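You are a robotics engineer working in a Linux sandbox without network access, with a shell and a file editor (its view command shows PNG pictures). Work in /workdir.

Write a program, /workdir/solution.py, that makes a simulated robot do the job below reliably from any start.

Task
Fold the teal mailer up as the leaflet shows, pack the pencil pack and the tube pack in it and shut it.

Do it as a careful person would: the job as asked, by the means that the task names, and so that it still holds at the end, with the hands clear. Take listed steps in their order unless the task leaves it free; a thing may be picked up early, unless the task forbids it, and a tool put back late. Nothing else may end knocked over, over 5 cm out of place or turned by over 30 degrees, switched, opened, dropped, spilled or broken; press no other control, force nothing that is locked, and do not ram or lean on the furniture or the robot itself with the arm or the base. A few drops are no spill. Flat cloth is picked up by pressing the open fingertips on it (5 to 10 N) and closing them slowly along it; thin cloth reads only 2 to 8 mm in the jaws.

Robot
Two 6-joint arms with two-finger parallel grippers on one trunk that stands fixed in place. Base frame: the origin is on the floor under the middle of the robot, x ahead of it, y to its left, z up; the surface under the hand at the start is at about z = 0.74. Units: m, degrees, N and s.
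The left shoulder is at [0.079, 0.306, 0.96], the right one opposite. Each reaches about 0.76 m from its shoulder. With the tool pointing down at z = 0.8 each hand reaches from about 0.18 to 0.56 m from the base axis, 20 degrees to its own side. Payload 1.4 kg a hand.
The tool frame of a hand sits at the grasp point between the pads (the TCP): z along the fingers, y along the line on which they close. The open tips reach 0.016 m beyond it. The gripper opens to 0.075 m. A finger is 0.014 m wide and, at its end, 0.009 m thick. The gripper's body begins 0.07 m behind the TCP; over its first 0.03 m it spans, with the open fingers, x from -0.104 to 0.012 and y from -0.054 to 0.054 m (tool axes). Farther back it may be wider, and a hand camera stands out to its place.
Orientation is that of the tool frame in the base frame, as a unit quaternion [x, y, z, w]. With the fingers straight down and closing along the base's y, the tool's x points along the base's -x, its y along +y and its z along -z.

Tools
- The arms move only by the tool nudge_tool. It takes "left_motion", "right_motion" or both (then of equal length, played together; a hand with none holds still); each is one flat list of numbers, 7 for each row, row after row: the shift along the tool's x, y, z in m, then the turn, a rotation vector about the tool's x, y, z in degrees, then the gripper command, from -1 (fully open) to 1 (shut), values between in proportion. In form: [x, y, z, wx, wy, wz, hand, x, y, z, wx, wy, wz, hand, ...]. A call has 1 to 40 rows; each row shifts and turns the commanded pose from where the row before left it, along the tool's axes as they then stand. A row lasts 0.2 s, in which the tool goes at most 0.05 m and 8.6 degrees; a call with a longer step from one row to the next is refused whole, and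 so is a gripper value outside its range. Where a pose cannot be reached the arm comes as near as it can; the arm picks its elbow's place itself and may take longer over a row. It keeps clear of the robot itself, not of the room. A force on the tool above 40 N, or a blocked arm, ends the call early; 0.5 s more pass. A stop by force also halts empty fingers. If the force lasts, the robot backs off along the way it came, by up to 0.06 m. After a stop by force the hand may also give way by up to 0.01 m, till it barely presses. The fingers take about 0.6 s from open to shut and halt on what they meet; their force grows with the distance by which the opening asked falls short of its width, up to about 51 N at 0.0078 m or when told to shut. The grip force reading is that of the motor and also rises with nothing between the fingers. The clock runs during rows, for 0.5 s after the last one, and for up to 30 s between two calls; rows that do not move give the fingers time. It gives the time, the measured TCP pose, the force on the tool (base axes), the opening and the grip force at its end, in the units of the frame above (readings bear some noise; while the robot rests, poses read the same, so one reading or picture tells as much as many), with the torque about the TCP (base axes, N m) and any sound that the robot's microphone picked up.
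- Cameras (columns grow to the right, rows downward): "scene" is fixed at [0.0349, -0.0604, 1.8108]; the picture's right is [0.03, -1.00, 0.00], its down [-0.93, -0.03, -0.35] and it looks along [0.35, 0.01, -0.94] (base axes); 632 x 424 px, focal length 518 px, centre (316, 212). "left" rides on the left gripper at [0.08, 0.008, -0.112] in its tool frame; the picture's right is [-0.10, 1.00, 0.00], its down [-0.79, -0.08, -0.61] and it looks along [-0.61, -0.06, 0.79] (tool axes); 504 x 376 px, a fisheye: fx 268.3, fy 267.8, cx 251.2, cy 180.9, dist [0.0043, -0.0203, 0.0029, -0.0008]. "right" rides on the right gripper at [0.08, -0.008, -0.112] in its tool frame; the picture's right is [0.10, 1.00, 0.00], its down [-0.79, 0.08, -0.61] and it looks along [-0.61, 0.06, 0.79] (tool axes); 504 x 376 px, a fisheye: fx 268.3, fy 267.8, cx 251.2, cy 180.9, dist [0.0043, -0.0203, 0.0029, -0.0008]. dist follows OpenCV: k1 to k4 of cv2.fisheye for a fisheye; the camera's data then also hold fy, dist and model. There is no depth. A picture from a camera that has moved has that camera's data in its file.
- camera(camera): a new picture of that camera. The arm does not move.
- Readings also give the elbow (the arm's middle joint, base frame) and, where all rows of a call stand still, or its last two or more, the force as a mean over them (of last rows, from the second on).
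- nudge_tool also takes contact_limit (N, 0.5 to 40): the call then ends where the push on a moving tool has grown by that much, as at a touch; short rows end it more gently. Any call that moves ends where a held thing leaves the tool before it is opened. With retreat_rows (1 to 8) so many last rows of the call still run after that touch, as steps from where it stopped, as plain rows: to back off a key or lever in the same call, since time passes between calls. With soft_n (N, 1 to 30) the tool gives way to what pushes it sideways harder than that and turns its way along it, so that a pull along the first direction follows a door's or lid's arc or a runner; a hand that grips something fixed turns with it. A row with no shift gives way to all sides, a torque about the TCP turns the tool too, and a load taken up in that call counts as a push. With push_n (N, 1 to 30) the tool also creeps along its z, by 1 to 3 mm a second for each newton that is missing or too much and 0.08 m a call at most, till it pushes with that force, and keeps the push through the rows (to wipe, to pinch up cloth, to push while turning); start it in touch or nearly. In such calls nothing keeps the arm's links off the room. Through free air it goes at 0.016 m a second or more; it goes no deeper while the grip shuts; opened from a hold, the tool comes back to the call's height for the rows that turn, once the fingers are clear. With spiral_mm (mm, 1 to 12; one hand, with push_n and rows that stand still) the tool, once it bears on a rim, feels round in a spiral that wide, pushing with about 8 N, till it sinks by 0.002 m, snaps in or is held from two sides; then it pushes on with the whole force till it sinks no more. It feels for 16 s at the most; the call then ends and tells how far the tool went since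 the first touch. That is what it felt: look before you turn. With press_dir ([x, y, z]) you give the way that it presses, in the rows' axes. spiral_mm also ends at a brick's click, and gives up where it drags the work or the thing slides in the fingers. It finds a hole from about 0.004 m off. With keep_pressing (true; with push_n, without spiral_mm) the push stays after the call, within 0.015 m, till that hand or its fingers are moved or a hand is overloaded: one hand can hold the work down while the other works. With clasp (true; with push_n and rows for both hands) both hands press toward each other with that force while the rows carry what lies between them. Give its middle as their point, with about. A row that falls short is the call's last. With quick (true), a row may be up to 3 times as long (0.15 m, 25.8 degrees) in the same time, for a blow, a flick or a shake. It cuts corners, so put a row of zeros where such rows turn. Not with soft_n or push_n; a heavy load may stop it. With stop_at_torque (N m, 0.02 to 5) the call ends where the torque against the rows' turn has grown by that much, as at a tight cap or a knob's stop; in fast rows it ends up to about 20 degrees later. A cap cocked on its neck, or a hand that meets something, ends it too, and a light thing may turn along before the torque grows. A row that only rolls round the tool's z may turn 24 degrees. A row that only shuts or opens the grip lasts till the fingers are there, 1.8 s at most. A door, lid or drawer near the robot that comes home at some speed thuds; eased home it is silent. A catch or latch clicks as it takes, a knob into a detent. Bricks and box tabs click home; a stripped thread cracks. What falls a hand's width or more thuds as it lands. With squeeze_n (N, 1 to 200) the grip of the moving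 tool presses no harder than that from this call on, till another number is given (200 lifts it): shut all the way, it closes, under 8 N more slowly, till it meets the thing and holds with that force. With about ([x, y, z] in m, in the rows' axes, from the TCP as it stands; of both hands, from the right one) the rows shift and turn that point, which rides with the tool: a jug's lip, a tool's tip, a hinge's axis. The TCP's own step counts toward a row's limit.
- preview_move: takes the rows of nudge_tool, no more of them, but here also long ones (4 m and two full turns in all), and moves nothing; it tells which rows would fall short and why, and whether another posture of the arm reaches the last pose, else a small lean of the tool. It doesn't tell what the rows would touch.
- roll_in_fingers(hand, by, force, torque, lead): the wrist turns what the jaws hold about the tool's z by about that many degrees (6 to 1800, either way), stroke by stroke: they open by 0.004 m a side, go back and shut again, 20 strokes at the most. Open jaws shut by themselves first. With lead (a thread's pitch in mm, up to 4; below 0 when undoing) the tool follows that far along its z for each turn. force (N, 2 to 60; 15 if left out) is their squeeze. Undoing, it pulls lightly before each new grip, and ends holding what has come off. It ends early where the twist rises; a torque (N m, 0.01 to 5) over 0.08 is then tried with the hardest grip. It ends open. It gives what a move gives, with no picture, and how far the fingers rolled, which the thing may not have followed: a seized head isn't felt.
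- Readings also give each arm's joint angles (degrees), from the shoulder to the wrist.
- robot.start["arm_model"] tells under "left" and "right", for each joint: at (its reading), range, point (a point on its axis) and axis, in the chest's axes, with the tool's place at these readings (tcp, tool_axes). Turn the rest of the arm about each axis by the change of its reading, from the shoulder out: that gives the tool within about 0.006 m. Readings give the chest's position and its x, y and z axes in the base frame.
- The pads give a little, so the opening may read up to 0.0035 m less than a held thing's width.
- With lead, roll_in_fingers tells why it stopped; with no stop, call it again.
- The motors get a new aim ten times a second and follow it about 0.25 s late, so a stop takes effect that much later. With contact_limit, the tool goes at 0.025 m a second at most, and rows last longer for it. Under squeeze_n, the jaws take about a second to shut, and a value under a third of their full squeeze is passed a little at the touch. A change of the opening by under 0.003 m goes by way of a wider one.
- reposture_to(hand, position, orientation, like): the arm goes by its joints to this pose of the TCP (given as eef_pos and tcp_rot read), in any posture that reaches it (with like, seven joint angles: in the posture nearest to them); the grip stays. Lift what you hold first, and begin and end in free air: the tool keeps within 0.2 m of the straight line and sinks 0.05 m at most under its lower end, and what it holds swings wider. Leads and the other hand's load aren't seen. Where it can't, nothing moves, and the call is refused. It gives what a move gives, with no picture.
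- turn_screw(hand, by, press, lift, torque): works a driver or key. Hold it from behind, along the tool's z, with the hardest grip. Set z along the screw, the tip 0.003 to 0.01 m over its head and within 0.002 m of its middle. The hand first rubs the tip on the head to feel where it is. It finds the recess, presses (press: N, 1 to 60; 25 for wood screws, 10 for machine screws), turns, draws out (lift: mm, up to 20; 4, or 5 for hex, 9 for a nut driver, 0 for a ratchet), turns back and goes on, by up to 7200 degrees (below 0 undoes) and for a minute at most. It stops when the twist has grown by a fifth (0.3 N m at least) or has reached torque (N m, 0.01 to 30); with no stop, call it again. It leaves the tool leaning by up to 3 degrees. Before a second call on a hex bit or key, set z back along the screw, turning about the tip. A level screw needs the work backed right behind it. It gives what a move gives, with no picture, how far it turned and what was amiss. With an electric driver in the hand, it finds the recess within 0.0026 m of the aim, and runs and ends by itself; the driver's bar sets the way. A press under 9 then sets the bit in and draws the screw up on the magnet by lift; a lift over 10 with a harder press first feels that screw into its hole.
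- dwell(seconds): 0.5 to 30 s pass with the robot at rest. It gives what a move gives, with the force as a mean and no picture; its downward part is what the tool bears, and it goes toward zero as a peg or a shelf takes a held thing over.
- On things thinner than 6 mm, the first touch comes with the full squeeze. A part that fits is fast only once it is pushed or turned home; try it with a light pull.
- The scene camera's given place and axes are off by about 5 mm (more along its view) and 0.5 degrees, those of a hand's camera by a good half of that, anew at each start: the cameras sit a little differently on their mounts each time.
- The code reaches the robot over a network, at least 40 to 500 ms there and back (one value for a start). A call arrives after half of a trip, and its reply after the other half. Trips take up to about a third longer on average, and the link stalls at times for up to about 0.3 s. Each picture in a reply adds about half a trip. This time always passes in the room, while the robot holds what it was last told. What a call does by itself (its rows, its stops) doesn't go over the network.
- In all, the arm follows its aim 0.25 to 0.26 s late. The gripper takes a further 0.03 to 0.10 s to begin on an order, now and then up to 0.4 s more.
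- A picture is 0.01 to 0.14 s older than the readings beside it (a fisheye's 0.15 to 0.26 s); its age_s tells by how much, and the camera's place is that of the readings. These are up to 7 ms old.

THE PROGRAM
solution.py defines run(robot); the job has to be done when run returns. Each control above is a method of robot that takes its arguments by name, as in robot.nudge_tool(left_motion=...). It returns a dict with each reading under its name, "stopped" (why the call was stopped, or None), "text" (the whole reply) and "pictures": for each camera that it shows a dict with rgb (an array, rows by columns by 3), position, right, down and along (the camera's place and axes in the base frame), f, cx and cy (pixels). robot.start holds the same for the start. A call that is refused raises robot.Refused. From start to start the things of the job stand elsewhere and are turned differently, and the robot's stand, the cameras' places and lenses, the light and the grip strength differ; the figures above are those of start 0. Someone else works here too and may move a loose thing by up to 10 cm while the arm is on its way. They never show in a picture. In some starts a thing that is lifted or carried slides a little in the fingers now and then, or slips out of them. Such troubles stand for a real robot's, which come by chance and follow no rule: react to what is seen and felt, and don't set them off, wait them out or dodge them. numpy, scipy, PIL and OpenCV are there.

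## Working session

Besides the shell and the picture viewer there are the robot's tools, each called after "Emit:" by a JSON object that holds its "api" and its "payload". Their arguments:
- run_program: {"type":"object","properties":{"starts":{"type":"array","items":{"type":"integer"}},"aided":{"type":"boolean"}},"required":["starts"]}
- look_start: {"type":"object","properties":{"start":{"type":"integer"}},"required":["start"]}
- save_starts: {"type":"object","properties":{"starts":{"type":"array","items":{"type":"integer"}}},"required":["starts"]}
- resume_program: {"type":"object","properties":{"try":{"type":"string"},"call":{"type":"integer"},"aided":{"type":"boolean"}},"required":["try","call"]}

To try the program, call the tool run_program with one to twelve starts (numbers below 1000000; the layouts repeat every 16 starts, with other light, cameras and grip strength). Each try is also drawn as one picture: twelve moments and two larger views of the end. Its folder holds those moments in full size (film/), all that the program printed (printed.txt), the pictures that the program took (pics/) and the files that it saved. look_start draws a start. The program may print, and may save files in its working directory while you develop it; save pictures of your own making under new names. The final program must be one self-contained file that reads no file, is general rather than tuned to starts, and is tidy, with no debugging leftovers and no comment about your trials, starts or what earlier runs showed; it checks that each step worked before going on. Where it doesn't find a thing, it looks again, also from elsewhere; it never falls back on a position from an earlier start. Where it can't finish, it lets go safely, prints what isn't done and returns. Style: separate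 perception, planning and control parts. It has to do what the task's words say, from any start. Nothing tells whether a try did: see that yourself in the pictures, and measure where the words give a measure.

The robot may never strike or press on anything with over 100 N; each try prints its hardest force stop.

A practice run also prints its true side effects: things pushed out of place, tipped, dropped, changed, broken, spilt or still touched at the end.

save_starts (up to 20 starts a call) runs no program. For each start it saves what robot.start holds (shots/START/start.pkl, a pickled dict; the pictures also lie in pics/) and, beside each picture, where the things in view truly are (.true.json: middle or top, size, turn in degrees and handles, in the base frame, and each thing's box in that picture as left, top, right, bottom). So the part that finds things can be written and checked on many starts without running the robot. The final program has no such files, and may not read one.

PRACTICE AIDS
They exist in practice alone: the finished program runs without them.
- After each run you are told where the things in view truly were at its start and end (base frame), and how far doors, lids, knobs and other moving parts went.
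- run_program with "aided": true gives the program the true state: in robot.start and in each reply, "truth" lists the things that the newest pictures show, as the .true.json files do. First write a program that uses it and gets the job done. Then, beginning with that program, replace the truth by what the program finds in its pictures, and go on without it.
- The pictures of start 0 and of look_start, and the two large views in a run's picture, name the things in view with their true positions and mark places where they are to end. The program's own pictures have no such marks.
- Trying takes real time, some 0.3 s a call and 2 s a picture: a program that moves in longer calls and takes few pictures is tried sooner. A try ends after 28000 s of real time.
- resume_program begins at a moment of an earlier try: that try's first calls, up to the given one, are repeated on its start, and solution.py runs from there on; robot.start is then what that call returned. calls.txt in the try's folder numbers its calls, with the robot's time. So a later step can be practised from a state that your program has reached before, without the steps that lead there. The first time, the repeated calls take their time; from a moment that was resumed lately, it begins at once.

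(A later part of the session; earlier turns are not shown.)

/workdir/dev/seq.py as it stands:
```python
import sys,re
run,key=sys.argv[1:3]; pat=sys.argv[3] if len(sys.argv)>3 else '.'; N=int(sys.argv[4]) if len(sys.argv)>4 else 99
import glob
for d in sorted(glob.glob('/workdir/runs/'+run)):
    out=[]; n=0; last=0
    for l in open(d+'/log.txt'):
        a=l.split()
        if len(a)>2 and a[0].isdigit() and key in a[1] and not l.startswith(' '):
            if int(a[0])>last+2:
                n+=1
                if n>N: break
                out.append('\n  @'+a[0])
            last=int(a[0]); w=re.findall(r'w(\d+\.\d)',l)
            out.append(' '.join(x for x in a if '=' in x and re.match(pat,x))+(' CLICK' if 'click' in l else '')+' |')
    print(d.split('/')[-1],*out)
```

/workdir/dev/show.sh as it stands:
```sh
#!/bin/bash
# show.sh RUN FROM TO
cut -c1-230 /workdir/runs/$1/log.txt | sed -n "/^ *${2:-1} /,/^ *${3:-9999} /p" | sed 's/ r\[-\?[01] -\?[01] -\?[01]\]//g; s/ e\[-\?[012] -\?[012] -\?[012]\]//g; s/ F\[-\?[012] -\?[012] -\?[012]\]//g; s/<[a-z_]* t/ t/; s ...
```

Emit:
{"api": "run_program", "payload": {"starts": [0,1,7,9,11,12,14,15], "aided": true}}

```text
start 0: the program ran to its end; ended at 199 s after 66 calls; force stops 0; side effects: mailer lid is still touched; picture: runs/078_start0/film.png
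truly, at the start (base frame, m): teal mailer middle [0.343, -0.154, 0.741], turned -101.0 degrees; pencil pack middle [0.491, 0.234, 0.748], turned 89.0 degrees; teal mailer inside top [0.347, -0.155, 0.743], turned -101.0 degrees; tube pack middle [0.56, -0.453, 0.748], turned -72.0 degrees; teal mailer right inner wall middle [0.307, -0.332, 0.741], turned to -0.0 degrees (shut 90.0, open 0.0); teal mailer right wall top middle [0.313, -0.301, 0.741], turned to -0.0 degrees (shut 90.0, open 0.0); teal mailer right outer wall middle [0.32, -0.269, 0.741], turned to -0.0 degrees (shut 90.0, open 0.0); teal mailer right front ear middle [0.244, -0.244, 0.741], turned to -0.0 degrees (shut 90.0, open 0.0); teal mailer right back ear middle [0.399, -0.275, 0.741], turned to 0.0 degrees (shut 90.0, open 0.0); teal mailer left inner wall middle [0.379, 0.024, 0.741], turned to -0.0 degrees (shut 90.0, open 0.0); teal mailer right lid wing middle [0.48, -0.282, 0.741], turned to 0.0 degrees (shut 90.0, open 0.0)
truly, at the end (base frame, m): teal mailer middle [0.31, -0.147, 0.742], turned -103.0 degrees; pencil pack middle [0.42, 0.366, 0.748], turned 180.0 degrees; teal mailer inside top [0.314, -0.148, 0.743], turned -103.0 degrees; tube pack middle [0.56, -0.453, 0.748], turned -72.0 degrees; teal mailer tuck flap middle [0.535, -0.198, 0.755], turned to 29.9 degrees (shut 90.0, open 0.0); teal mailer lid middle [0.465, -0.182, 0.742], turned to 0.6 degrees (shut 90.0, open 0.0); teal mailer right lid wing middle [0.444, -0.278, 0.742], turned to 0.3 degrees (shut 90.0, open 0.0); teal mailer back wall middle [0.388, -0.165, 0.741], turned to 0.1 degrees (shut 90.0, open 0.0); teal mailer left lid wing middle [0.487, -0.087, 0.742], turned to 0.2 degrees (shut 90.0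, open 0.0); teal mailer right back ear middle [0.363, -0.269, 0.742], turned to 0.1 degrees (shut 90.0, open 0.0); teal mailer left back ear middle [0.41, -0.06, 0.742], turned to 0.0 degrees (shut 90.0, open 0.0); teal mailer right outer wall middle [0.284, -0.262, 0.742], turned to 0.0 degrees (shut 90.0, open 0.0); teal mailer right wall top middle [0.277, -0.293, 0.742], turned to 0.0 degrees (shut 90.0, open 0.0); teal mailer right inner wall middle [0.27, -0.324, 0.742], turned to -0.0 degrees (shut 90.0, open 0.0); teal mailer left outer wall middle [0.336, -0.033, 0.742], turned to 0.1 degrees (shut 90.0, open 0.0); teal mailer left wall top middle [0.343, -0.001, 0.742], turned to -0.0 degrees (shut 90.0, open 0.0)
truly, parts that move: teal mailer right inner wall turns from 90 (shut) to 0 (open) degrees: -0 at the start, -0 to -0 on the way, -0 at the end; teal mailer right wall top turns from 90 (shut) to 0 (open) degrees: -0 at the start, -0 to -0 on the way, 0 at the end; teal mailer right outer wall turns from 90 (shut) to 0 (open) degrees: -0 at the start, -0 to -0 on the way, 0 at the end; teal mailer right front ear turns from 90 (shut) to 0 (open) degrees: -0 at the start, -0 to -0 on the way, 0 at the end; teal mailer right back ear turns from 90 (shut) to 0 (open) degrees: 0 at the start, 0 to 0.1 on the way, 0.1 at the end; teal mailer left inner wall turns from 90 (shut) to 0 (open) degrees: -0 at the start, -0 to -0 on the way, -0 at the end; teal mailer right lid wing turns from 90 (shut) to 0 (open) degrees: 0 at the start, 0 to 0.3 on the way, 0.3 at the end; teal mailer front wall turns from 90 (shut) to 0 (open) degrees: 0 at the start, 0 to 0 on the way, -0 at the end
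call 34 tip_up:20<pinch [336 -154 -101]  pen[420 366 748 180 0] tub[560 -453 748 -72 0]
Setback while trying to stand the front wall: stopped in row 19 (right hand): the arm was blocked (hand on something outside); the commanded pose is now the measured one
call 50 tip_up:20<pinch [331 -153 -102] tuck=9 pen[420 366 748 180 0] tub[560 -453 748 -72 0]
Setback while trying to stand the front wall: stopped in row 19 (right hand): the arm was blocked (hand on something outside); the commanded pose is now the measured one
call 66 tip_up:20<pinch [310 -147 -103] tuck=30 pen[420 366 748 180 0] tub[560 -453 748 -72 0]
SETBACK stopped in row 19 (right hand): the arm was blocked (hand on something outside); the commanded pose is now the measured one
END 0@0 1@16 n 66 t199 wall350 [310 -147 -103] tuck=30 pen[420 366 748 180 0] tub[560 -453 748 -72 0]

start 1: the program ran to its end; ended at 840 s after 319 calls; force stops 1, the hardest at 40 N; side effects: mailer front is still touched; mailer lid is still touched; picture: runs/078_start1/film.png
truly, at the start (base frame, m): teal mailer middle [0.432, 0.087, 0.741], turned -90.0 degrees; pencil pack middle [0.622, 0.324, 0.748], turned 5.0 degrees; teal mailer inside top [0.436, 0.087, 0.743], turned -90.0 degrees; tube pack middle [0.609, -0.161, 0.748], turned 160.0 degrees; teal mailer left front ear middle [0.352, 0.194, 0.741], turned to -0.0 degrees (shut 90.0, open 0.0); teal mailer left inner wall middle [0.431, 0.268, 0.741], turned to -0.0 degrees (shut 90.0, open 0.0); teal mailer left wall top middle [0.431, 0.237, 0.741], turned to -0.0 degrees (shut 90.0, open 0.0); teal mailer left outer wall middle [0.431, 0.204, 0.741], turned to -0.0 degrees (shut 90.0, open 0.0); teal mailer front wall middle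 [0.352, 0.087, 0.741], turned to 0.0 degrees (shut 90.0, open 0.0); teal mailer left back ear middle [0.51, 0.195, 0.741], turned to 0.0 degrees (shut 90.0, open 0.0); teal mailer back wall middle [0.512, 0.087, 0.741], turned to -0.0 degrees (shut 90.0, open 0.0); teal mailer left lid wing middle [0.591, 0.186, 0.741], turned to 0.0 degrees (shut 90.0, open 0.0); teal mailer right front ear middle [0.353, -0.021, 0.741], turned to -0.0 degrees (shut 90.0, open 0.0); teal mailer right outer wall middle [0.432, -0.031, 0.741], turned to -0.0 degrees (shut 90.0, open 0.0); teal mailer lid middle [0.591, 0.088, 0.741], turned to -0.0 degrees (shut 90.0, open 0.0); teal mailer right back ear middle [0.511, -0.02, 0.741], turned to 0.0 degrees (shut 90.0, open 0.0)
truly, at the end (base frame, m): teal mailer middle [0.42, 0.048, 0.741], turned -79.0 degrees; teal mailer front wall middle [0.37, 0.038, 0.77], turned to 91.3 degrees (shut 90.0, open 0.0); teal mailer tuck flap middle [0.373, 0.038, 0.769], turned to 86.0 degrees (shut 90.0, open 0.0); teal mailer left front ear middle [0.376, 0.126, 0.769], turned to 89.5 degrees (shut 90.0, open 0.0); teal mailer left wall top middle [0.404, 0.131, 0.799], turned to 93.0 degrees (shut 90.0, open 0.0); teal mailer lid middle [0.422, 0.048, 0.797], turned to 93.4 degrees (shut 90.0, open 0.0); teal mailer left lid wing middle [0.409, 0.119, 0.777], turned to 103.2 degrees (shut 90.0, open 0.0); teal mailer left inner wall middle [0.405, 0.127, 0.771], turned to 86.2 degrees (shut 90.0, open 0.0); teal mailer left outer wall middle [0.403, 0.134, 0.771], turned to 89.5 degrees (shut 90.0, open 0.0); teal mailer right wall top middle [0.436, -0.036, 0.8], turned to 89.8 degrees (shut 90.0, open 0.0); teal mailer right lid wing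 middle [0.437, -0.025, 0.776], turned to 95.6 degrees (shut 90.0, open 0.0); teal mailer right inner wall middle [0.436, -0.032, 0.771], turned to 89.5 degrees (shut 90.0, open 0.0); teal mailer back wall middle [0.471, 0.057, 0.771], turned to 89.3 degrees (shut 90.0, open 0.0); teal mailer right outer wall middle [0.437, -0.039, 0.771], turned to 89.5 degrees (shut 90.0, open 0.0); teal mailer right front ear middle [0.409, -0.041, 0.769], turned to 89.4 degrees (shut 90.0, open 0.0); teal mailer leaflet middle [0.831, 0.034, 0.873], turned -85.0 degrees
truly, parts that move: teal mailer left front ear turns from 90 (shut) to 0 (open) degrees: -0 at the start, -9 to 170.8 on the way, 89.5 at the end; teal mailer left inner wall turns from 90 (shut) to 0 (open) degrees: -0 at the start, -0 to 109.5 on the way, 86.2 at the end; teal mailer left wall top turns from 90 (shut) to 0 (open) degrees: -0 at the start, -0 to 99 on the way, 93 at the end; teal mailer left outer wall turns from 90 (shut) to 0 (open) degrees: -0 at the start, -0 to 90.5 on the way, 89.5 at the end; teal mailer front wall turns from 90 (shut) to 0 (open) degrees: 0 at the start, 0 to 142 on the way, 91.3 at the end; teal mailer left back ear turns from 90 (shut) to 0 (open) degrees: 0 at the start, -78.5 to 171.8 on the way, 89.4 at the end; teal mailer back wall turns from 90 (shut) to 0 (open) degrees: -0 at the start, -0.1 to 163.1 on the way, 89.3 at the end; teal mailer left lid wing turns from 90 (shut) to 0 (open) degrees: 0 at the start, 0 to 172 on the way, 103.2 at the end
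call 72 tip_up:18<pinch [389 -33 -179] front=76 pen[622 324 748 5 0] tub[424 -453 748 -179 0]
Setback while trying to stand the back wall: stopped in row 1 (right hand): the force on the tool passed its limit at 40 N (the readings are from after the stop); the commanded pose is now the measured one
call 297 shut:14 [404 53 -79] back=91 be+=90* be-=90 front=85* fe+=89 fe-=89 in+=89* in-=86 lid=89 out+=90 out-=90 top+=90 top-=94 tuck=90* wing+=96 wing-=103 pen[2 3 11 -0 0]in tub[10 4 28 -0 0]in
Setback while trying to shut the lid: the lid does not stay shut
call 319 stand:11<shut [420 48 -79] back=89* be+=89 be-=89 front=91 fe+=91* fe-=90 in+=90* in-=86 lid=93 out+=90* out-=90 top+=90 top-=93 tuck=86 wing+=96 wing-=103 pen[2 3 11 1 0]in tub[9 4 28 1 0]in
SETBACK the lid is not in the jaws
END 0@0 1@4 2@66 3@116 4@174 5@219 6@238 7@249 n 319 t840 wall1421 [420 48 -79] back=89* be+=89 be-=89 front=91 fe+=91* fe-=90 in+=90* in-=86 lid=93 out+=90* out-=90 top+=90 top-=93 tuck=86 wing+=96 wing-=103 pen[2 3 11 1 0]in tub[9 4 28 1 0]in

start 7: the program ran to its end; ended at 757 s after 291 calls; force stops 1, the hardest at 40 N; side effects: tube pack was dropped, not set down; picture: runs/078_start7/film.png
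truly, at the start (base frame, m): teal mailer middle [0.317, 0.066, 0.741], turned -131.0 degrees; pencil pack middle [0.396, 0.304, 0.748], turned 31.0 degrees; teal mailer inside top [0.32, 0.063, 0.743], turned -131.0 degrees; tube pack middle [0.466, -0.244, 0.748], turned 23.0 degrees; teal mailer left front ear middle [0.329, 0.198, 0.741], turned to -0.0 degrees (shut 90.0, open 0.0); teal mailer right back ear middle [0.306, -0.067, 0.741], turned to 0.0 degrees (shut 90.0, open 0.0); teal mailer right lid wing middle [0.373, -0.113, 0.741], turned to 0.0 degrees (shut 90.0, open 0.0); teal mailer left outer wall middle [0.395, 0.154, 0.741], turned to -0.0 degrees (shut 90.0, open 0.0); teal mailer left wall top middle [0.416, 0.178, 0.741], turned to -0.0 degrees (shut 90.0, open 0.0); teal mailer left inner wall middle [0.437, 0.202, 0.741], turned to -0.0 degrees (shut 90.0, open 0.0); teal mailer right outer wall middle [0.24, -0.023, 0.741], turned to -0.0 degrees (shut 90.0, open 0.0); teal mailer back wall middle [0.378, 0.012, 0.741], turned to -0.0 degrees (shut 90.0, open 0.0); teal mailer right wall top middle [0.219, -0.047, 0.741], turned to -0.0 degrees (shut 90.0, open 0.0); teal mailer front wall middle [0.257, 0.118, 0.741], turned to 0.0 degrees (shut 90.0, open 0.0); teal mailer lid middle [0.437, -0.04, 0.741], turned to -0.0 degrees (shut 90.0, open 0.0); teal mailer right inner wall middle [0.198, -0.071, 0.741], turned to -0.0 degrees (shut 90.0, open 0.0)
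truly, at the end (base frame, m): teal mailer middle [0.362, 0.006, 0.741], turned -88.0 degrees; pencil pack middle [0.366, 0.005, 0.751], turned -88.0 degrees; teal mailer inside top [0.366, 0.006, 0.743], turned -88.0 degrees; tube pack middle [0.395, -0.038, 0.797], turned 115.0 degrees; teal mailer tuck flap middle [0.5, 0.012, 0.89], turned to 16.6 degrees (shut 90.0, open 0.0); teal mailer right lid wing middle [0.456, -0.088, 0.834], turned to -0.3 degrees (shut 90.0, open 0.0); teal mailer lid middle [0.452, 0.01, 0.834], turned to -43.7 degrees (shut 90.0, open 0.0); teal mailer right wall top middle [0.365, -0.079, 0.8], turned to 80.5 degrees (shut 90.0, open 0.0); teal mailer right back ear middle [0.395, -0.078, 0.77], turned to 89.4 degrees (shut 90.0, open 0.0); teal mailer right inner wall middle [0.365, -0.075, 0.772], turned to 98.7 degrees (shut 90.0, open 0.0); teal mailer back wall middle [0.414, 0.008, 0.771], turned to 87.3 degrees (shut 90.0, open 0.0); teal mailer right outer wall middle [0.365, -0.082, 0.771], turned to 89.6 degrees (shut 90.0, open 0.0); teal mailer left lid wing middle [0.448, 0.108, 0.834], turned to 0.2 degrees (shut 90.0, open 0.0); teal mailer front wall middle [0.311, 0.004, 0.77], turned to 91.0 degrees (shut 90.0, open 0.0); teal mailer left wall top middle [0.358, 0.091, 0.799], turned to 92.3 degrees (shut 90.0, open 0.0); teal mailer left back ear middle [0.388, 0.092, 0.77], turned to 89.4 degrees (shut 90.0, open 0.0)
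truly, parts that move: teal mailer left front ear turns from 90 (shut) to 0 (open) degrees: -0 at the start, -10.4 to 171.2 on the way, 89.4 at the end; teal mailer right back ear turns from 90 (shut) to 0 (open) degrees: 0 at the start, -78.8 to 171.4 on the way, 89.4 at the end; teal mailer right lid wing turns from 90 (shut) to 0 (open) degrees: 0 at the start, -0.3 to 0.5 on the way, -0.3 at the end; teal mailer left outer wall turns from 90 (shut) to 0 (open) degrees: -0 at the start, -0 to 90.5 on the way, 89.5 at the end; teal mailer left wall top turns from 90 (shut) to 0 (open) degrees: -0 at the start, -0 to 99.1 on the way, 92.3 at the end; teal mailer left inner wall turns from 90 (shut) to 0 (open) degrees: -0 at the start, -0.1 to 110.3 on the way, 87 at the end; teal mailer right outer wall turns from 90 (shut) to 0 (open) degrees: -0 at the start, -0 to 90.5 on the way, 89.6 at the end; teal mailer back wall turns from 90 (shut) to 0 (open) degrees: -0 at the start, -0 to 163.5 on the way, 87.3 at the end
call 124 approach:8<clamp [365 -32 -180] front=64 fe+=-2 fe-=-2 tuck=52 pen[407 366 748 0 0] tub[494 -410 748 45 0]
Setback while trying to stand the back wall: the right hand's camera does not find the mailer
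call 143 crease_back:29<back_wall [365 -30 -179] back=30 front=59 fe+=-2 fe-=-2 lid=2 tuck=35 pen[407 366 748 0 0] tub[494 -410 748 45 0]
Setback while trying to stand the back wall: stopped in row 4 (left hand): the force on the tool passed its limit at 40 N (the readings are from after the stop); the commanded pose is now the measured one
call 291 approach:7<stow [362 6 -88] back=87 be+=89 be-=89* front=91 fe+=90 fe-=89* in+=99 in-=87* lid=-44 out+=90 out-=90* top+=80 top-=92 tuck=17 pen[1 4 11 -0 0]in tub[45 31 57 23 90]in
SETBACK stopped in row 26 (right hand): the held thing left the tool; the commanded pose is now the measured one
END 0@0 1@4 2@117 3@172 4@230 5@273 6@284 n 291 t757 wall1295 [362 6 -88] back=87 be+=89 be-=89* front=91 fe+=90 fe-=89* in+=99 in-=87* lid=-44 out+=90 out-=90* top+=80 top-=92 tuck=17 pen[1 4 11 -0 0]in tub[45 31 57 23 90]in

start 9: the program ran to its end; ended at 860 s after 343 calls; force stops 0; side effects: none; picture: runs/078_start9/film.png
truly, at the start (base frame, m): teal mailer middle [0.497, 0.101, 0.741], turned -133.0 degrees; pencil pack middle [0.546, 0.373, 0.748], turned 124.0 degrees; teal mailer inside top [0.5, 0.098, 0.743], turned -133.0 degrees; tube pack middle [0.508, -0.16, 0.748], turned -11.0 degrees
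truly, at the end (base frame, m): teal mailer left wall top middle [0.4, 0.126, 0.799], turned to 94.8 degrees (shut 90.0, open 0.0); teal mailer left outer wall middle [0.4, 0.129, 0.771], turned to 89.5 degrees (shut 90.0, open 0.0); teal mailer left inner wall middle [0.4, 0.122, 0.771], turned to 84.5 degrees (shut 90.0, open 0.0); teal mailer left lid wing middle [0.401, 0.113, 0.778], turned to 103.3 degrees (shut 90.0, open 0.0); teal mailer right wall top middle [0.407, -0.045, 0.8], turned to 87.4 degrees (shut 90.0, open 0.0); teal mailer lid middle [0.403, 0.041, 0.798], turned to 89.9 degrees (shut 90.0, open 0.0); teal mailer tuck flap middle [0.354, 0.039, 0.772], turned to 89.4 degrees (shut 90.0, open 0.0); teal mailer front wall middle [0.349, 0.038, 0.77], turned to 85.4 degrees (shut 90.0, open 0.0); teal mailer right inner wall middle [0.406, -0.041, 0.772], turned to 91.9 degrees (shut 90.0, open 0.0)
truly, parts that move: teal mailer front wall turns from 90 (shut) to 0 (open) degrees: 0 at the start, -0.3 to 141.2 on the way, 85.4 at the end; teal mailer right front ear turns from 90 (shut) to 0 (open) degrees: -0 at the start, -4.8 to 171.4 on the way, 89.4 at the end; teal mailer left front ear turns from 90 (shut) to 0 (open) degrees: -0 at the start, -6.7 to 171.8 on the way, 89.5 at the end; teal mailer right inner wall turns from 90 (shut) to 0 (open) degrees: -0 at the start, -0.1 to 102.3 on the way, 91.9 at the end; teal mailer right outer wall turns from 90 (shut) to 0 (open) degrees: -0 at the start, -1.2 to 90.5 on the way, 89.5 at the end; teal mailer right wall top turns from 90 (shut) to 0 (open) degrees: -0 at the start, -0.2 to 97.9 on the way, 87.4 at the end; teal mailer left outer wall turns from 90 (shut) to 0 (open) degrees: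 -0 at the start, -0 to 90.4 on the way, 89.5 at the end; teal mailer right back ear turns from 90 (shut) to 0 (open) degrees: 0 at the start, -78.8 to 171.2 on the way, 89.4 at the end
call 255 route:24<route [374 9 -88] back=86 be+=89* be-=89 front=90* fe+=89* fe-=89 in+=92* in-=97 lid=-42 out+=90* out-=90 top+=87 top-=83 tuck=12 pen[545 372 820 124 0] tub[414 -459 748 0 0]
Setback while trying to put the pencil pack in: the left hand finds no free way to [0.382 0.001 0.85 ]
END 0@0 1@14 2@100 3@146 4@204 5@249 6@285 7@296 n 343 t860 wall1376 [403 41 -88] back=91 be+=89* be-=89* front=85 fe+=89* fe-=90* in+=92 in-=84 lid=90 out+=90 out-=90 top+=87 top-=95 tuck=89 wing+=96 wing-=103 pen[1 4 11 -0 0]in tub[10 9 28 1 0]in

start 11: the program ran to its end; ended at 683 s after 275 calls; force stops 1, the hardest at 40 N; side effects: none; picture: runs/078_start11/film.png
truly, at the start (base frame, m): teal mailer middle [0.42, -0.096, 0.741], turned -115.0 degrees; pencil pack middle [0.562, 0.269, 0.748], turned -137.0 degrees; teal mailer inside top [0.424, -0.098, 0.743], turned -115.0 degrees; tube pack middle [0.618, -0.369, 0.748], turned 166.0 degrees; teal mailer right inner wall middle [0.343, -0.26, 0.741], turned to -0.0 degrees (shut 90.0, open 0.0); teal mailer right wall top middle [0.356, -0.232, 0.741], turned to -0.0 degrees (shut 90.0, open 0.0); teal mailer right outer wall middle [0.37, -0.202, 0.741], turned to -0.0 degrees (shut 90.0, open 0.0); teal mailer right back ear middle [0.446, -0.227, 0.741], turned to 0.0 degrees (shut 90.0, open 0.0); teal mailer right front ear middle [0.303, -0.159, 0.741], turned to -0.0 degrees (shut 90.0, open 0.0); teal mailer right lid wing middle [0.523, -0.253, 0.741], turned to 0.0 degrees (shut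 90.0, open 0.0)
truly, at the end (base frame, m): teal mailer middle [0.38, 0.004, 0.741], turned -90.0 degrees; pencil pack middle [0.429, 0.306, 0.748], turned 180.0 degrees; teal mailer inside top [0.384, 0.004, 0.743], turned -90.0 degrees; tube pack middle [0.618, -0.369, 0.748], turned 166.0 degrees; teal mailer left lid wing middle [0.468, 0.103, 0.836], turned to 0.2 degrees (shut 90.0, open 0.0); teal mailer left wall top middle [0.379, 0.089, 0.799], turned to 90.5 degrees (shut 90.0, open 0.0); teal mailer left outer wall middle [0.379, 0.093, 0.771], turned to 89.5 degrees (shut 90.0, open 0.0); teal mailer left inner wall middle [0.379, 0.085, 0.771], turned to 88.8 degrees (shut 90.0, open 0.0); teal mailer lid middle [0.468, 0.005, 0.836], turned to -41.5 degrees (shut 90.0, open 0.0); teal mailer back wall middle [0.432, 0.004, 0.771], turned to 87.7 degrees (shut 90.0, open 0.0); teal mailer tuck flap middle [0.516, 0.005, 0.893], turned to 11.2 degrees (shut 90.0, open 0.0); teal mailer front wall middle [0.328, 0.004, 0.77], turned to 90.2 degrees (shut 90.0, open 0.0); teal mailer right wall top middle [0.38, -0.081, 0.799], turned to 92.6 degrees (shut 90.0, open 0.0); teal mailer right lid wing middle [0.469, -0.093, 0.836], turned to 0.8 degrees (shut 90.0, open 0.0); teal mailer right outer wall middle [0.38, -0.084, 0.771], turned to 89.5 degrees (shut 90.0, open 0.0); teal mailer right inner wall middle [0.38, -0.077, 0.771], turned to 86.7 degrees (shut 90.0, open 0.0)
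truly, parts that move: teal mailer right inner wall turns from 90 (shut) to 0 (open) degrees: -0 at the start, -0.1 to 110.3 on the way, 86.7 at the end; teal mailer right wall top turns from 90 (shut) to 0 (open) degrees: -0 at the start, -0.2 to 99.4 on the way, 92.6 at the end; teal mailer right outer wall turns from 90 (shut) to 0 (open) degrees: -0 at the start, -1.9 to 90.5 on the way, 89.5 at the end; teal mailer right back ear turns from 90 (shut) to 0 (open) degrees: 0 at the start, -78.8 to 169.3 on the way, 89.4 at the end; teal mailer right front ear turns from 90 (shut) to 0 (open) degrees: -0 at the start, -11.6 to 172 on the way, 89.4 at the end; teal mailer right lid wing turns from 90 (shut) to 0 (open) degrees: 0 at the start, 0 to 1.1 on the way, 0.8 at the end; teal mailer front wall turns from 90 (shut) to 0 (open) degrees: 0 at the start, 0 to 143.7 on the way, 90.2 at the end; teal mailer back wall turns from 90 (shut) to 0 (open) degrees: -0 at the start, -0.2 to 163.4 on the way, 87.7 at the end
call 62 tip_up:18<pinch [386 -32 180] front=76 fe+=-4* fe-=-4* pen[562 269 748 -137 0] tub[618 -369 748 166 0]
Setback while trying to stand the back wall: stopped in row 2 (right hand): the force on the tool passed its limit at 40 N (the readings are from after the stop); the commanded pose is now the measured one
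call 240 put_in:22 [380 4 -90] back=88 be+=89* be-=89 front=90 fe+=89* fe-=89 in+=87* in-=89 lid=-42 out+=90* out-=90 top+=93 top-=90 tuck=11 pen[427 306 748 180 0] tub[618 -369 748 166 0]
Setback while trying to put the pencil pack in: the pencil pack cannot be brought into the mailer
call 275 put_in:22 [380 4 -90] back=88 be+=89* be-=89 front=90 fe+=89* fe-=89 in+=87* in-=89 lid=-42 out+=90* out-=90 top+=93 top-=90 tuck=11 pen[429 306 748 180 0] tub[618 -369 748 166 0]
SETBACK the pencil pack cannot be brought into the mailer
END 0@0 1@4 2@56 3@106 4@164 5@209 n 275 t683 wall1104 [380 4 -90] back=88 be+=89* be-=89 front=90 fe+=89* fe-=89 in+=87* in-=89 lid=-42 out+=90* out-=90 top+=93 top-=90 tuck=11 pen[429 306 748 180 0] tub[618 -369 748 166 0]

start 12: the program ran to its end; ended at 731 s after 252 calls; force stops 0; side effects: tube pack is still touched; picture: runs/078_start12/film.png
truly, at the start (base frame, m): teal mailer middle [0.364, -0.069, 0.741], turned -70.0 degrees; pencil pack middle [0.457, 0.299, 0.748], turned 68.0 degrees; teal mailer inside top [0.367, -0.068, 0.743], turned -70.0 degrees; tube pack middle [0.619, -0.341, 0.748], turned -15.0 degrees; teal mailer left inner wall middle [0.302, 0.101, 0.741], turned to -0.0 degrees (shut 90.0, open 0.0); teal mailer left wall top middle [0.313, 0.072, 0.741], turned to -0.0 degrees (shut 90.0, open 0.0); teal mailer left outer wall middle [0.324, 0.041, 0.741], turned to -0.0 degrees (shut 90.0, open 0.0); teal mailer left back ear middle [0.401, 0.059, 0.741], turned to 0.0 degrees (shut 90.0, open 0.0); teal mailer left front ear middle [0.253, 0.005, 0.741], turned to -0.0 degrees (shut 90.0, open 0.0); teal mailer left lid wing middle [0.48, 0.078, 0.741], turned to 0.0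 degrees (shut 90.0, open 0.0); teal mailer back wall middle [0.44, -0.042, 0.741], turned to -0.0 degrees (shut 90.0, open 0.0); teal mailer front wall middle [0.288, -0.097, 0.741], turned to 0.0 degrees (shut 90.0, open 0.0); teal mailer lid middle [0.514, -0.015, 0.741], turned to -0.0 degrees (shut 90.0, open 0.0); teal mailer tuck flap middle [0.584, 0.011, 0.741], turned to -0.0 degrees (shut 90.0, open 0.0); teal mailer right back ear middle [0.475, -0.143, 0.741], turned to 0.0 degrees (shut 90.0, open 0.0); teal mailer right outer wall middle [0.404, -0.18, 0.741], turned to -0.0 degrees (shut 90.0, open 0.0)
truly, at the end (base frame, m): teal mailer middle [0.378, 0.009, 0.741], turned -87.0 degrees; pencil pack middle [0.386, 0.009, 0.751], turned -86.0 degrees; teal mailer inside top [0.382, 0.009, 0.743], turned -87.0 degrees; tube pack middle [0.644, -0.4, 0.749], turned -11.0 degrees; teal mailer left lid wing middle [0.461, 0.112, 0.836], turned to 0.2 degrees (shut 90.0, open 0.0); teal mailer right lid wing middle [0.473, -0.084, 0.836], turned to 0.9 degrees (shut 90.0, open 0.0); teal mailer left wall top middle [0.373, 0.094, 0.8], turned to 83.3 degrees (shut 90.0, open 0.0); teal mailer left outer wall middle [0.373, 0.097, 0.771], turned to 89.5 degrees (shut 90.0, open 0.0); teal mailer left inner wall middle [0.374, 0.09, 0.772], turned to 95.9 degrees (shut 90.0, open 0.0); teal mailer leaflet middle [0.769, -0.02, 0.873], turned -94.0 degrees; teal mailer right outer wall middle [0.384, -0.08, 0.771], turned to 89.5 degrees (shut 90.0, open 0.0); teal mailer right wall top middle [0.384, -0.076, 0.8], turned to 83.0 degrees (shut 90.0, open 0.0); teal mailer right inner wall middle [0.383, -0.073, 0.772], turned to 96.2 degrees (shut 90.0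, open 0.0); teal mailer lid middle [0.467, 0.014, 0.836], turned to -40.4 degrees (shut 90.0, open 0.0); teal mailer tuck flap middle [0.514, 0.017, 0.894], turned to 11.5 degrees (shut 90.0, open 0.0); teal mailer front wall middle [0.327, 0.006, 0.77], turned to 90.7 degrees (shut 90.0, open 0.0)
truly, parts that move: teal mailer left inner wall turns from 90 (shut) to 0 (open) degrees: -0 at the start, -0 to 110.2 on the way, 95.9 at the end; teal mailer left wall top turns from 90 (shut) to 0 (open) degrees: -0 at the start, -0.1 to 97.9 on the way, 83.3 at the end; teal mailer left outer wall turns from 90 (shut) to 0 (open) degrees: -0 at the start, -0 to 90.5 on the way, 89.5 at the end; teal mailer left back ear turns from 90 (shut) to 0 (open) degrees: 0 at the start, -78.7 to 172 on the way, 89.4 at the end; teal mailer left front ear turns from 90 (shut) to 0 (open) degrees: -0 at the start, -11.3 to 171.4 on the way, 89.4 at the end; teal mailer left lid wing turns from 90 (shut) to 0 (open) degrees: 0 at the start, 0 to 0.3 on the way, 0.2 at the end; teal mailer back wall turns from 90 (shut) to 0 (open) degrees: -0 at the start, -0.2 to 163.1 on the way, 87.2 at the end; teal mailer front wall turns from 90 (shut) to 0 (open) degrees: 0 at the start, 0 to 143.1 on the way, 90.7 at the end
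call 230 check_grip:1<take [378 9 -87] back=87* be+=89 be-=89 front=91* fe+=89* fe-=89 in+=96 in-=96 lid=-40* out+=90 out-=90 top+=83 top-=83 tuck=12* pen[0 8 11 1 0]in tub[645 -394 748 -10 0]
Setback while trying to put the tube pack in: the tube pack is not in the jaws
call 241 joints_for:2<rows [378 9 -87] back=87* be+=89* be-=89* front=91 fe+=89* fe-=89* in+=96 in-=96 lid=-40 out+=90 out-=90 top+=83 top-=83 tuck=12 pen[0 8 11 1 0]in tub[645 -398 749 -11 0]
Setback while trying to put the tube pack in: the right hand cannot reach [ 0.638 -0.4    0.838]
call 252 joints_for:2<rows [378 9 -87] back=87* be+=89* be-=89* front=91 fe+=89* fe-=89* in+=96 in-=96 lid=-40 out+=90 out-=90 top+=83 top-=83 tuck=12 pen[0 8 11 1 0]in tub[644 -400 749 -11 0]
SETBACK the right hand cannot reach [ 0.637 -0.404  0.838]
END 0@0 1@4 2@65 3@111 4@169 5@214 6@225 n 252 t731 wall1217 [378 9 -87] back=87* be+=89* be-=89* front=91 fe+=89* fe-=89* in+=96 in-=96 lid=-40 out+=90 out-=90 top+=83 top-=83 tuck=12 pen[0 8 11 1 0]in tub[644 -400 749 -11 0]

start 14: the program ran to its end; ended at 220 s after 89 calls; force stops 0; side effects: mailer front is still touched; picture: runs/078_start14/film.png
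truly, at the start (base frame, m): teal mailer middle [0.467, -0.059, 0.741], turned 139.0 degrees; pencil pack middle [0.339, 0.201, 0.748], turned -173.0 degrees; teal mailer inside top [0.464, -0.063, 0.743], turned 139.0 degrees; tube pack middle [0.526, -0.356, 0.748], turned 163.0 degrees; teal mailer right inner wall middle [0.329, 0.058, 0.741], turned to -0.0 degrees (shut 90.0, open 0.0); teal mailer right wall top middle [0.353, 0.038, 0.741], turned to -0.0 degrees (shut 90.0, open 0.0); teal mailer right outer wall middle [0.377, 0.017, 0.741], turned to -0.0 degrees (shut 90.0, open 0.0); teal mailer right back ear middle [0.334, -0.05, 0.741], turned to 0.0 degrees (shut 90.0, open 0.0); teal mailer right lid wing middle [0.288, -0.117, 0.741], turned to 0.0 degrees (shut 90.0, open 0.0); teal mailer right front ear middle [0.436, 0.07, 0.741], turned to -0.0 degrees (shut 90.0, open 0.0); teal mailer back wall middle [0.414, -0.121, 0.741], turned to -0.0 degrees (shut 90.0, open 0.0); teal mailer lid middle [0.363, -0.181, 0.741], turned to -0.0 degrees (shut 90.0, open 0.0); teal mailer front wall middle [0.519, 0.001, 0.741], turned to 0.0 degrees (shut 90.0, open 0.0); teal mailer tuck flap middle [0.314, -0.238, 0.741], turned to -0.0 degrees (shut 90.0, open 0.0); teal mailer left back ear middle [0.497, -0.189, 0.741], turned to 0.0 degrees (shut 90.0, open 0.0); teal mailer left lid wing middle [0.437, -0.245, 0.741], turned to 0.0 degrees (shut 90.0, open 0.0)
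truly, at the end (base frame, m): teal mailer middle [0.45, -0.069, 0.743], turned 141.0 degrees; pencil pack middle [0.416, 0.36, 0.748], turned 180.0 degrees; teal mailer inside top [0.447, -0.073, 0.744], turned 141.0 degrees; tube pack middle [0.526, -0.356, 0.748], turned 163.0 degrees; teal mailer right front ear middle [0.404, 0.044, 0.77], turned to 0.3 degrees (shut 90.0, open 0.0); teal mailer front wall middle [0.488, -0.023, 0.771], turned to 73.0 degrees (shut 90.0, open 0.0); teal mailer right outer wall middle [0.359, 0.005, 0.743], turned to 0.4 degrees (shut 90.0, open 0.0); teal mailer right wall top middle [0.334, 0.025, 0.743], turned to -0.0 degrees (shut 90.0, open 0.0); teal mailer right inner wall middle [0.31, 0.045, 0.743], turned to 0.0 degrees (shut 90.0, open 0.0); teal mailer right back ear middle [0.317, -0.063, 0.742], turned to 0.3 degrees (shut 90.0, open 0.0); teal mailer back wall middle [0.399, -0.132, 0.741], turned to 1.2 degrees (shut 90.0, open 0.0); teal mailer left front ear middle [0.571, -0.092, 0.77], turned to 0.1 degrees (shut 90.0, open 0.0); teal mailer left outer wall middle [0.541, -0.144, 0.743], turned to 0.2 degrees (shut 90.0, open 0.0); teal mailer left back ear middle [0.483, -0.199, 0.742], turned to 0.3 degrees (shut 90.0, open 0.0); teal mailer left wall top middle [0.566, -0.164, 0.743], turned to -0.0 degrees (shut 90.0, open 0.0); teal mailer right lid wing middle [0.273, -0.131, 0.742], turned to 0.3 degrees (shut 90.0, open 0.0)
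truly, parts that move: teal mailer right inner wall turns from 90 (shut) to 0 (open) degrees: -0 at the start, -0 to -0 on the way, 0 at the end; teal mailer right wall top turns from 90 (shut) to 0 (open) degrees: -0 at the start, -0 to -0 on the way, -0 at the end; teal mailer right outer wall turns from 90 (shut) to 0 (open) degrees: -0 at the start, -0 to 0.7 on the way, 0.4 at the end; teal mailer right back ear turns from 90 (shut) to 0 (open) degrees: 0 at the start, 0 to 0.3 on the way, 0.3 at the end; teal mailer right lid wing turns from 90 (shut) to 0 (open) degrees: 0 at the start, 0 to 0.3 on the way, 0.3 at the end; teal mailer right front ear turns from 90 (shut) to 0 (open) degrees: -0 at the start, -0 to 0.3 on the way, 0.3 at the end; teal mailer back wall turns from 90 (shut) to 0 (open) degrees: -0 at the start, -0.1 to 1.4 on the way, 1.2 at the end; teal mailer lid turns from 90 (shut) to 0 (open) degrees: -0 at the start, -0 to 2.4 on the way, 0.1 at the end
call 56 tip_up:20<pinch [447 -72 140] front=17 tuck=34* pen[416 360 748 180 0] tub[526 -356 748 163 0]
Setback while trying to stand the front wall: stopped in row 15 (right hand): the arm was blocked; the commanded pose is now the measured one
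call 72 tip_up:20<pinch [446 -72 140] front=30 tuck=34* pen[416 360 748 180 0] tub[526 -356 748 163 0]
Setback while trying to stand the front wall: stopped in row 15 (right hand): the arm was blocked; the commanded pose is now the measured one
call 89 tip_up:20<pinch [450 -69 141]tilt1 front=73 tuck=34* pen[416 360 748 180 0] tub[526 -356 748 163 0]
SETBACK stopped in row 15 (right hand): the arm was blocked (hand on something outside); the commanded pose is now the measured one
END 0@0 1@8 n 89 t220 wall364 [450 -69 141]tilt1 front=73 tuck=34* pen[416 360 748 180 0] tub[526 -356 748 163 0]

start 15: the program ran to its end; ended at 729 s after 259 calls; force stops 0; side effects: none; picture: runs/078_start15/film.png
truly, at the start (base frame, m): teal mailer middle [0.437, -0.029, 0.741], turned 108.0 degrees; pencil pack middle [0.243, 0.261, 0.748], turned 123.0 degrees; teal mailer inside top [0.433, -0.03, 0.743], turned 108.0 degrees; tube pack middle [0.362, -0.258, 0.748], turned 140.0 degrees; teal mailer left back ear middle [0.395, -0.155, 0.741], turned to 0.0 degrees (shut 90.0, open 0.0); teal mailer left lid wing middle [0.315, -0.171, 0.741], turned to 0.0 degrees (shut 90.0, open 0.0); teal mailer lid middle [0.285, -0.078, 0.741], turned to -0.0 degrees (shut 90.0, open 0.0); teal mailer back wall middle [0.36, -0.054, 0.741], turned to -0.0 degrees (shut 90.0, open 0.0); teal mailer left outer wall middle [0.473, -0.14, 0.741], turned to -0.0 degrees (shut 90.0, open 0.0); teal mailer left wall top middle [0.483, -0.171, 0.741], turned to -0.0 degrees (shut 90.0, open 0.0); teal mailer left inner wall middle [0.493, -0.201, 0.741], turned to -0.0 degrees (shut 90.0, open 0.0); teal mailer right inner wall middle [0.381, 0.144, 0.741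], turned to -0.0 degrees (shut 90.0, open 0.0); teal mailer right back ear middle [0.328, 0.049, 0.741], turned to 0.0 degrees (shut 90.0, open 0.0); teal mailer right wall top middle [0.39, 0.114, 0.741], turned to -0.0 degrees (shut 90.0, open 0.0); teal mailer tuck flap middle [0.214, -0.101, 0.741], turned to -0.0 degrees (shut 90.0, open 0.0); teal mailer right outer wall middle [0.4, 0.083, 0.741], turned to -0.0 degrees (shut 90.0, open 0.0)
truly, at the end (base frame, m): teal mailer middle [0.38, 0.014, 0.741], turned -87.0 degrees; pencil pack middle [0.215, 0.314, 0.748], turned 123.0 degrees; teal mailer inside top [0.384, 0.014, 0.743], turned -87.0 degrees; tube pack middle [0.415, -0.462, 0.748], turned 179.0 degrees; teal mailer left wall top middle [0.376, 0.099, 0.8], turned to 87.5 degrees (shut 90.0, open 0.0); teal mailer left lid wing middle [0.463, 0.114, 0.839], turned to 23.8 degrees (shut 90.0, open 0.0); teal mailer left outer wall middle [0.376, 0.102, 0.771], turned to 89.5 degrees (shut 90.0, open 0.0); teal mailer right wall top middle [0.384, -0.071, 0.8], turned to 88.6 degrees (shut 90.0, open 0.0); teal mailer left inner wall middle [0.376, 0.095, 0.772], turned to 91.8 degrees (shut 90.0, open 0.0); teal mailer right lid wing middle [0.477, -0.08, 0.833], turned to 0.9 degrees (shut 90.0, open 0.0); teal mailer right outer wall middle [0.384, -0.075, 0.771], turned to 89.5 degrees (shut 90.0, open 0.0); teal mailer right inner wall middle [0.384, -0.067, 0.772], turned to 90.7 degrees (shut 90.0, open 0.0); teal mailer front wall middle [0.329, 0.012, 0.77], turned to 90.8 degrees (shut 90.0, open 0.0); teal mailer lid middle [0.473, 0.018, 0.833], turned to -44.4 degrees (shut 90.0, open 0.0); teal mailer tuck flap middle [0.525,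 0.021, 0.886], turned to 11.4 degrees (shut 90.0, open 0.0); teal mailer back wall middle [0.433, 0.016, 0.771], turned to 86.0 degrees (shut 90.0, open 0.0)
truly, parts that move: teal mailer left back ear turns from 90 (shut) to 0 (open) degrees: 0 at the start, -78.8 to 169.7 on the way, 89.4 at the end; teal mailer left lid wing turns from 90 (shut) to 0 (open) degrees: 0 at the start, 0 to 62.6 on the way, 23.8 at the end; teal mailer lid turns from 90 (shut) to 0 (open) degrees: -0 at the start, -79.9 to 7.5 on the way, -44.4 at the end; teal mailer back wall turns from 90 (shut) to 0 (open) degrees: -0 at the start, -0.1 to 163.4 on the way, 86 at the end; teal mailer left outer wall turns from 90 (shut) to 0 (open) degrees: -0 at the start, -0 to 90.4 on the way, 89.5 at the end; teal mailer left wall top turns from 90 (shut) to 0 (open) degrees: -0 at the start, -0 to 98 on the way, 87.5 at the end; teal mailer left inner wall turns from 90 (shut) to 0 (open) degrees: -0 at the start, -0 to 101.9 on the way, 91.8 at the end; teal mailer right inner wall turns from 90 (shut) to 0 (open) degrees: -0 at the start, -0 to 109.3 on the way, 90.7 at the end
call 237 check_grip:1<take [380 14 -87] back=86 be+=89* be-=89 front=91 fe+=89 fe-=89 in+=91 in-=92 lid=-44 out+=90* out-=90 top+=89 top-=88 tuck=11* wing-=24 pen[215 314 748 123 0] tub[415 -462 748 179 0]
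Setback while trying to put the pencil pack in: the pencil pack is not in the jaws
call 252 take:5<set_aside [380 14 -87] back=86* be+=89 be-=89 front=91 fe+=89* fe-=89 in+=91 in-=92 lid=-44* out+=90 out-=90 top+=89 top-=88 tuck=11* wing-=24 pen[215 314 748 123 0] tub[415 -462 748 179 0]
Setback while trying to put the pencil pack in: the pencil pack cannot be gripped where it lies
call 259 take:5<set_aside [380 14 -87] back=86 be+=89* be-=89* front=91 fe+=89* fe-=89* in+=91 in-=92 lid=-44 out+=90 out-=90 top+=89 top-=88 tuck=11 wing-=24 pen[215 314 748 123 0] tub[415 -462 748 179 0]
SETBACK the pencil pack cannot be gripped where it lies
END 0@0 1@11 2@93 3@129 4@187 5@232 n 259 t724 wall1263 [380 14 -87] back=86 be+=89* be-=89* front=91 fe+=89* fe-=89* in+=91 in-=92 lid=-44 out+=90 out-=90 top+=89 top-=88 tuck=11 wing-=24 pen[215 314 748 123 0] tub[415 -462 748 179 0]
```

```bash
cd /workdir
python dev/seq.py '078_*' tip_up 'front|tuck|fe|wing' 9 | cut -c1-120; dev/show.sh 078_start0 27 34; dev/show.sh 078_start14 49 56; grep HOP runs/078_start14/log.txt | head -3;  dev/show.sh 078_start11 58 62
```

```text
078_start0 
  @29  |  |  |  | tuck=12 | tuck=0 | 
  @45  |  |  |  | tuck=12 | tuck=9 | 
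  @61  |  |  |  | tuck=20 | tuck=30 |
078_start1 
  @17  |  |  |  | front=8 | front=47 | front=20 |  | 
  @27  |  |  |  | front=28 | front=73 | front=35 |  | 
  @37  |  |  |  | front=50 | front=86 | front=42 |  | 
  @69  |  |  |  | 
  @83  |  |  |  | tuck=12 | tuck=67 | tuck=31 |  |
078_start11 
  @8  |  |  |  | front=6 | front=1 |  |  | 
  @18  |  |  |  | front=8 | front=53 | front=24 |  | 
  @28  |  |  |  | front=30 | front=82 | front=41 |  | 
  @59  |  |  |  | 
  @73  |  |  |  | tuck=12 | tuck=30 |  |  |
078_start12 
  @17  |  |  |  | front=8 | front=48 | front=20 |  | 
  @27  |  |  |  | front=29 | front=74 | front=35 |  | 
  @37  |  |  |  | front=53 | front=87 | front=43 |  | 
  @68  |  |  |  | tuck=12 | tuck=0 |  |  | 
  @78  |  |  |  | tuck=11 | tuck=68 | tuck=32 |  |
078_start14 
  @21  |  |  |  | tuck=12 | tuck=5 |  |  | 
  @31  |  |  |  | tuck=18 | tuck=73 | tuck=34 |  | 
  @51  |  |  |  | front=7 | front=17 | 
  @67  |  |  |  | front=24 | front=30 | 
  @84  |  |  |  | front=47 | front=73 |
078_start15 
  @23  |  |  |  | wing-=10 | wing-=63 | wing-=29 |  | 
  @44  |  |  |  | front=8 | front=4 |  |  | 
  @54  |  |  |  | front=11 | front=54 | front=24 |  | 
  @64  |  |  |  | front=35 | front=73 | front=42 |  | 
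  @96  |  |  |  | tuck=11 | tuck=68 | tuck=32 |  |
078_start7 
  @25  |  |  |  | tuck=10 | tuck=5 |  |  | 
  @35  |  |  |  | tuck=16 | tuck=75 | tuck=35 |  | 
  @45  |  |  |  | tuck=66 | tuck=106 | tuck=52 |  | 
  @67  |  |  |  | front=7 | front=52 | front=22 |  | 
  @77  |  |  |  | front=30 | front=76 | front=35 |  | 
  @87  |  |  |  | front=57 | front=90 | front=43 |  |
078_start9 
  @27  |  |  |  | fe+=8 | fe+=62 | fe+=28 |  | 
  @50  |  |  |  | front=8 |  |  |  | 
  @60  |  |  |  | front=14 | front=58 | front=25 |  | 
  @70  |  |  | front=30 | front=50 | front=86 | front=40 |  | 
  @103  |  |  |  | tuck=10 | tuck=4 |  |  | 
  @113  |  |  |  | tuck=14 | tuck=71 | tuck=33 |  |
27 approach:7 t88/181 [343 -154 -101]  |R[35 182 21] w75.3 
   28 LOOK right approach:8<pinch good n89 s0.91 a1.00 dM[1 -2 -0]   1.8s
29 tip_up:4 t92/187 [343 -154 -101]  |R[36 182 11] w75.3 
30 tip_up:6 t93/188 [343 -154 -101]  |R[35 183 3] w75.2 
31 tip_up:8 t95/190 [343 -154 -101]  |R[38 184 -2] e[3 1 -3] F[2 -7 23] w74.1 
32 tip_up:18 t96/192 [345 -155 -101]  |R[37 188 -4] e[2 5 -5] F[1 -1 20] w63.7 g8 
33 tip_up:19 t100/197 [345 -155 -101] tuck=12 |R[38 186 -6] e[3 -5 -6] F[1 7 22] w62.4 g9 
34 tip_up:20 t105/204 [336 -154 -101] tuck=0 |R[37 176 -8] e[2 -9 -5] F[2 -1 3] w37.0 {'stopped': 'stopped in row 19 (right hand): the arm was blocked (hand on something outside); the commanded pose is now the 
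49 approach:7 t134/249 [446 -73 140]  |R[60 -34 22] w74.7 
   50 LOOK right approach:8<pinch good n81 s0.93 a0.98 dM[13 4 -0]   2.1s
51 tip_up:4 t138/259 [446 -73 140]  |R[62 -33 11] F[-0 5 0] w74.7 
52 tip_up:6 t140/260 [446 -73 140]  |R[62 -33 8] e[2 -1 5] F[0 1 5] w74.6 
53 tip_up:8 t141/261 [446 -73 140]  |R[65 -34 3] e[5 -0 2] F[0 8 21] w73.6 
54 tip_up:18 t142/263 [447 -71 140]  |R[65 -41 1] e[5 -8 -0] r[-2 -1 -1] F[0 0 21] w57.0 g8 
55 tip_up:19 t146/269 [447 -71 140] front=7 |R[66 -40 -2] e[6 7 -1] F[0 -6 23] w56.4 g11 
56 tip_up:20 t150/275 [447 -72 140] front=17 |R[63 -44 8] e[3 -4 12] r[-2 -0 -1] w49.8 {'stopped': 'stopped in row 15 (right hand): the arm was blocked; the commanded pose is now the measured one', 'stopped in ro
   HOP pinch ('tuck', 'right', 1, -35, -20) hold ('tuck', 'right', 1, -35, 0) False 62 to [430 -75 140] goal [360 -100 -175] margin 7 12.3s
   HOP pinch ('front', 'right', 1, -60, 0) hold ('front', 'left', -1, -30, -20) True 88 to [360 -100 -175] goal [360 -100 -175] margin 14 0.5s
   HOP pinch ('front', 'right', 1, -60, 0) hold ('front', 'left', -1, -30, -20) True 88 to [360 -100 -175] goal [360 -100 -175] margin 12 0.4s
   58 LOOK right approach:8<pinch good n95 s0.81 a0.99 dM[4 -0 -0]   2.2s
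59 tip_up:4 t145/266 [386 -32 -180]  |R[34 181 9] w75.0 
60 tip_up:6 t147/268 [386 -32 -180]  |R[35 183 2] F[-1 -0 3] w74.7 
61 tip_up:8 t148/270 [386 -32 -180]  |R[35 185 -2] e[-0 2 -3] r[2 0 0] F[0 -3 22] w74.2 
62 tip_up:18 t149/272 [386 -32 180]  |R[38 183 2] e[3 -1 1] w71.3 {'stopped': 'stopped in row 2 (right hand): the force on the tool passed its limit at 40 N (the readings are from after the stop); the 
```

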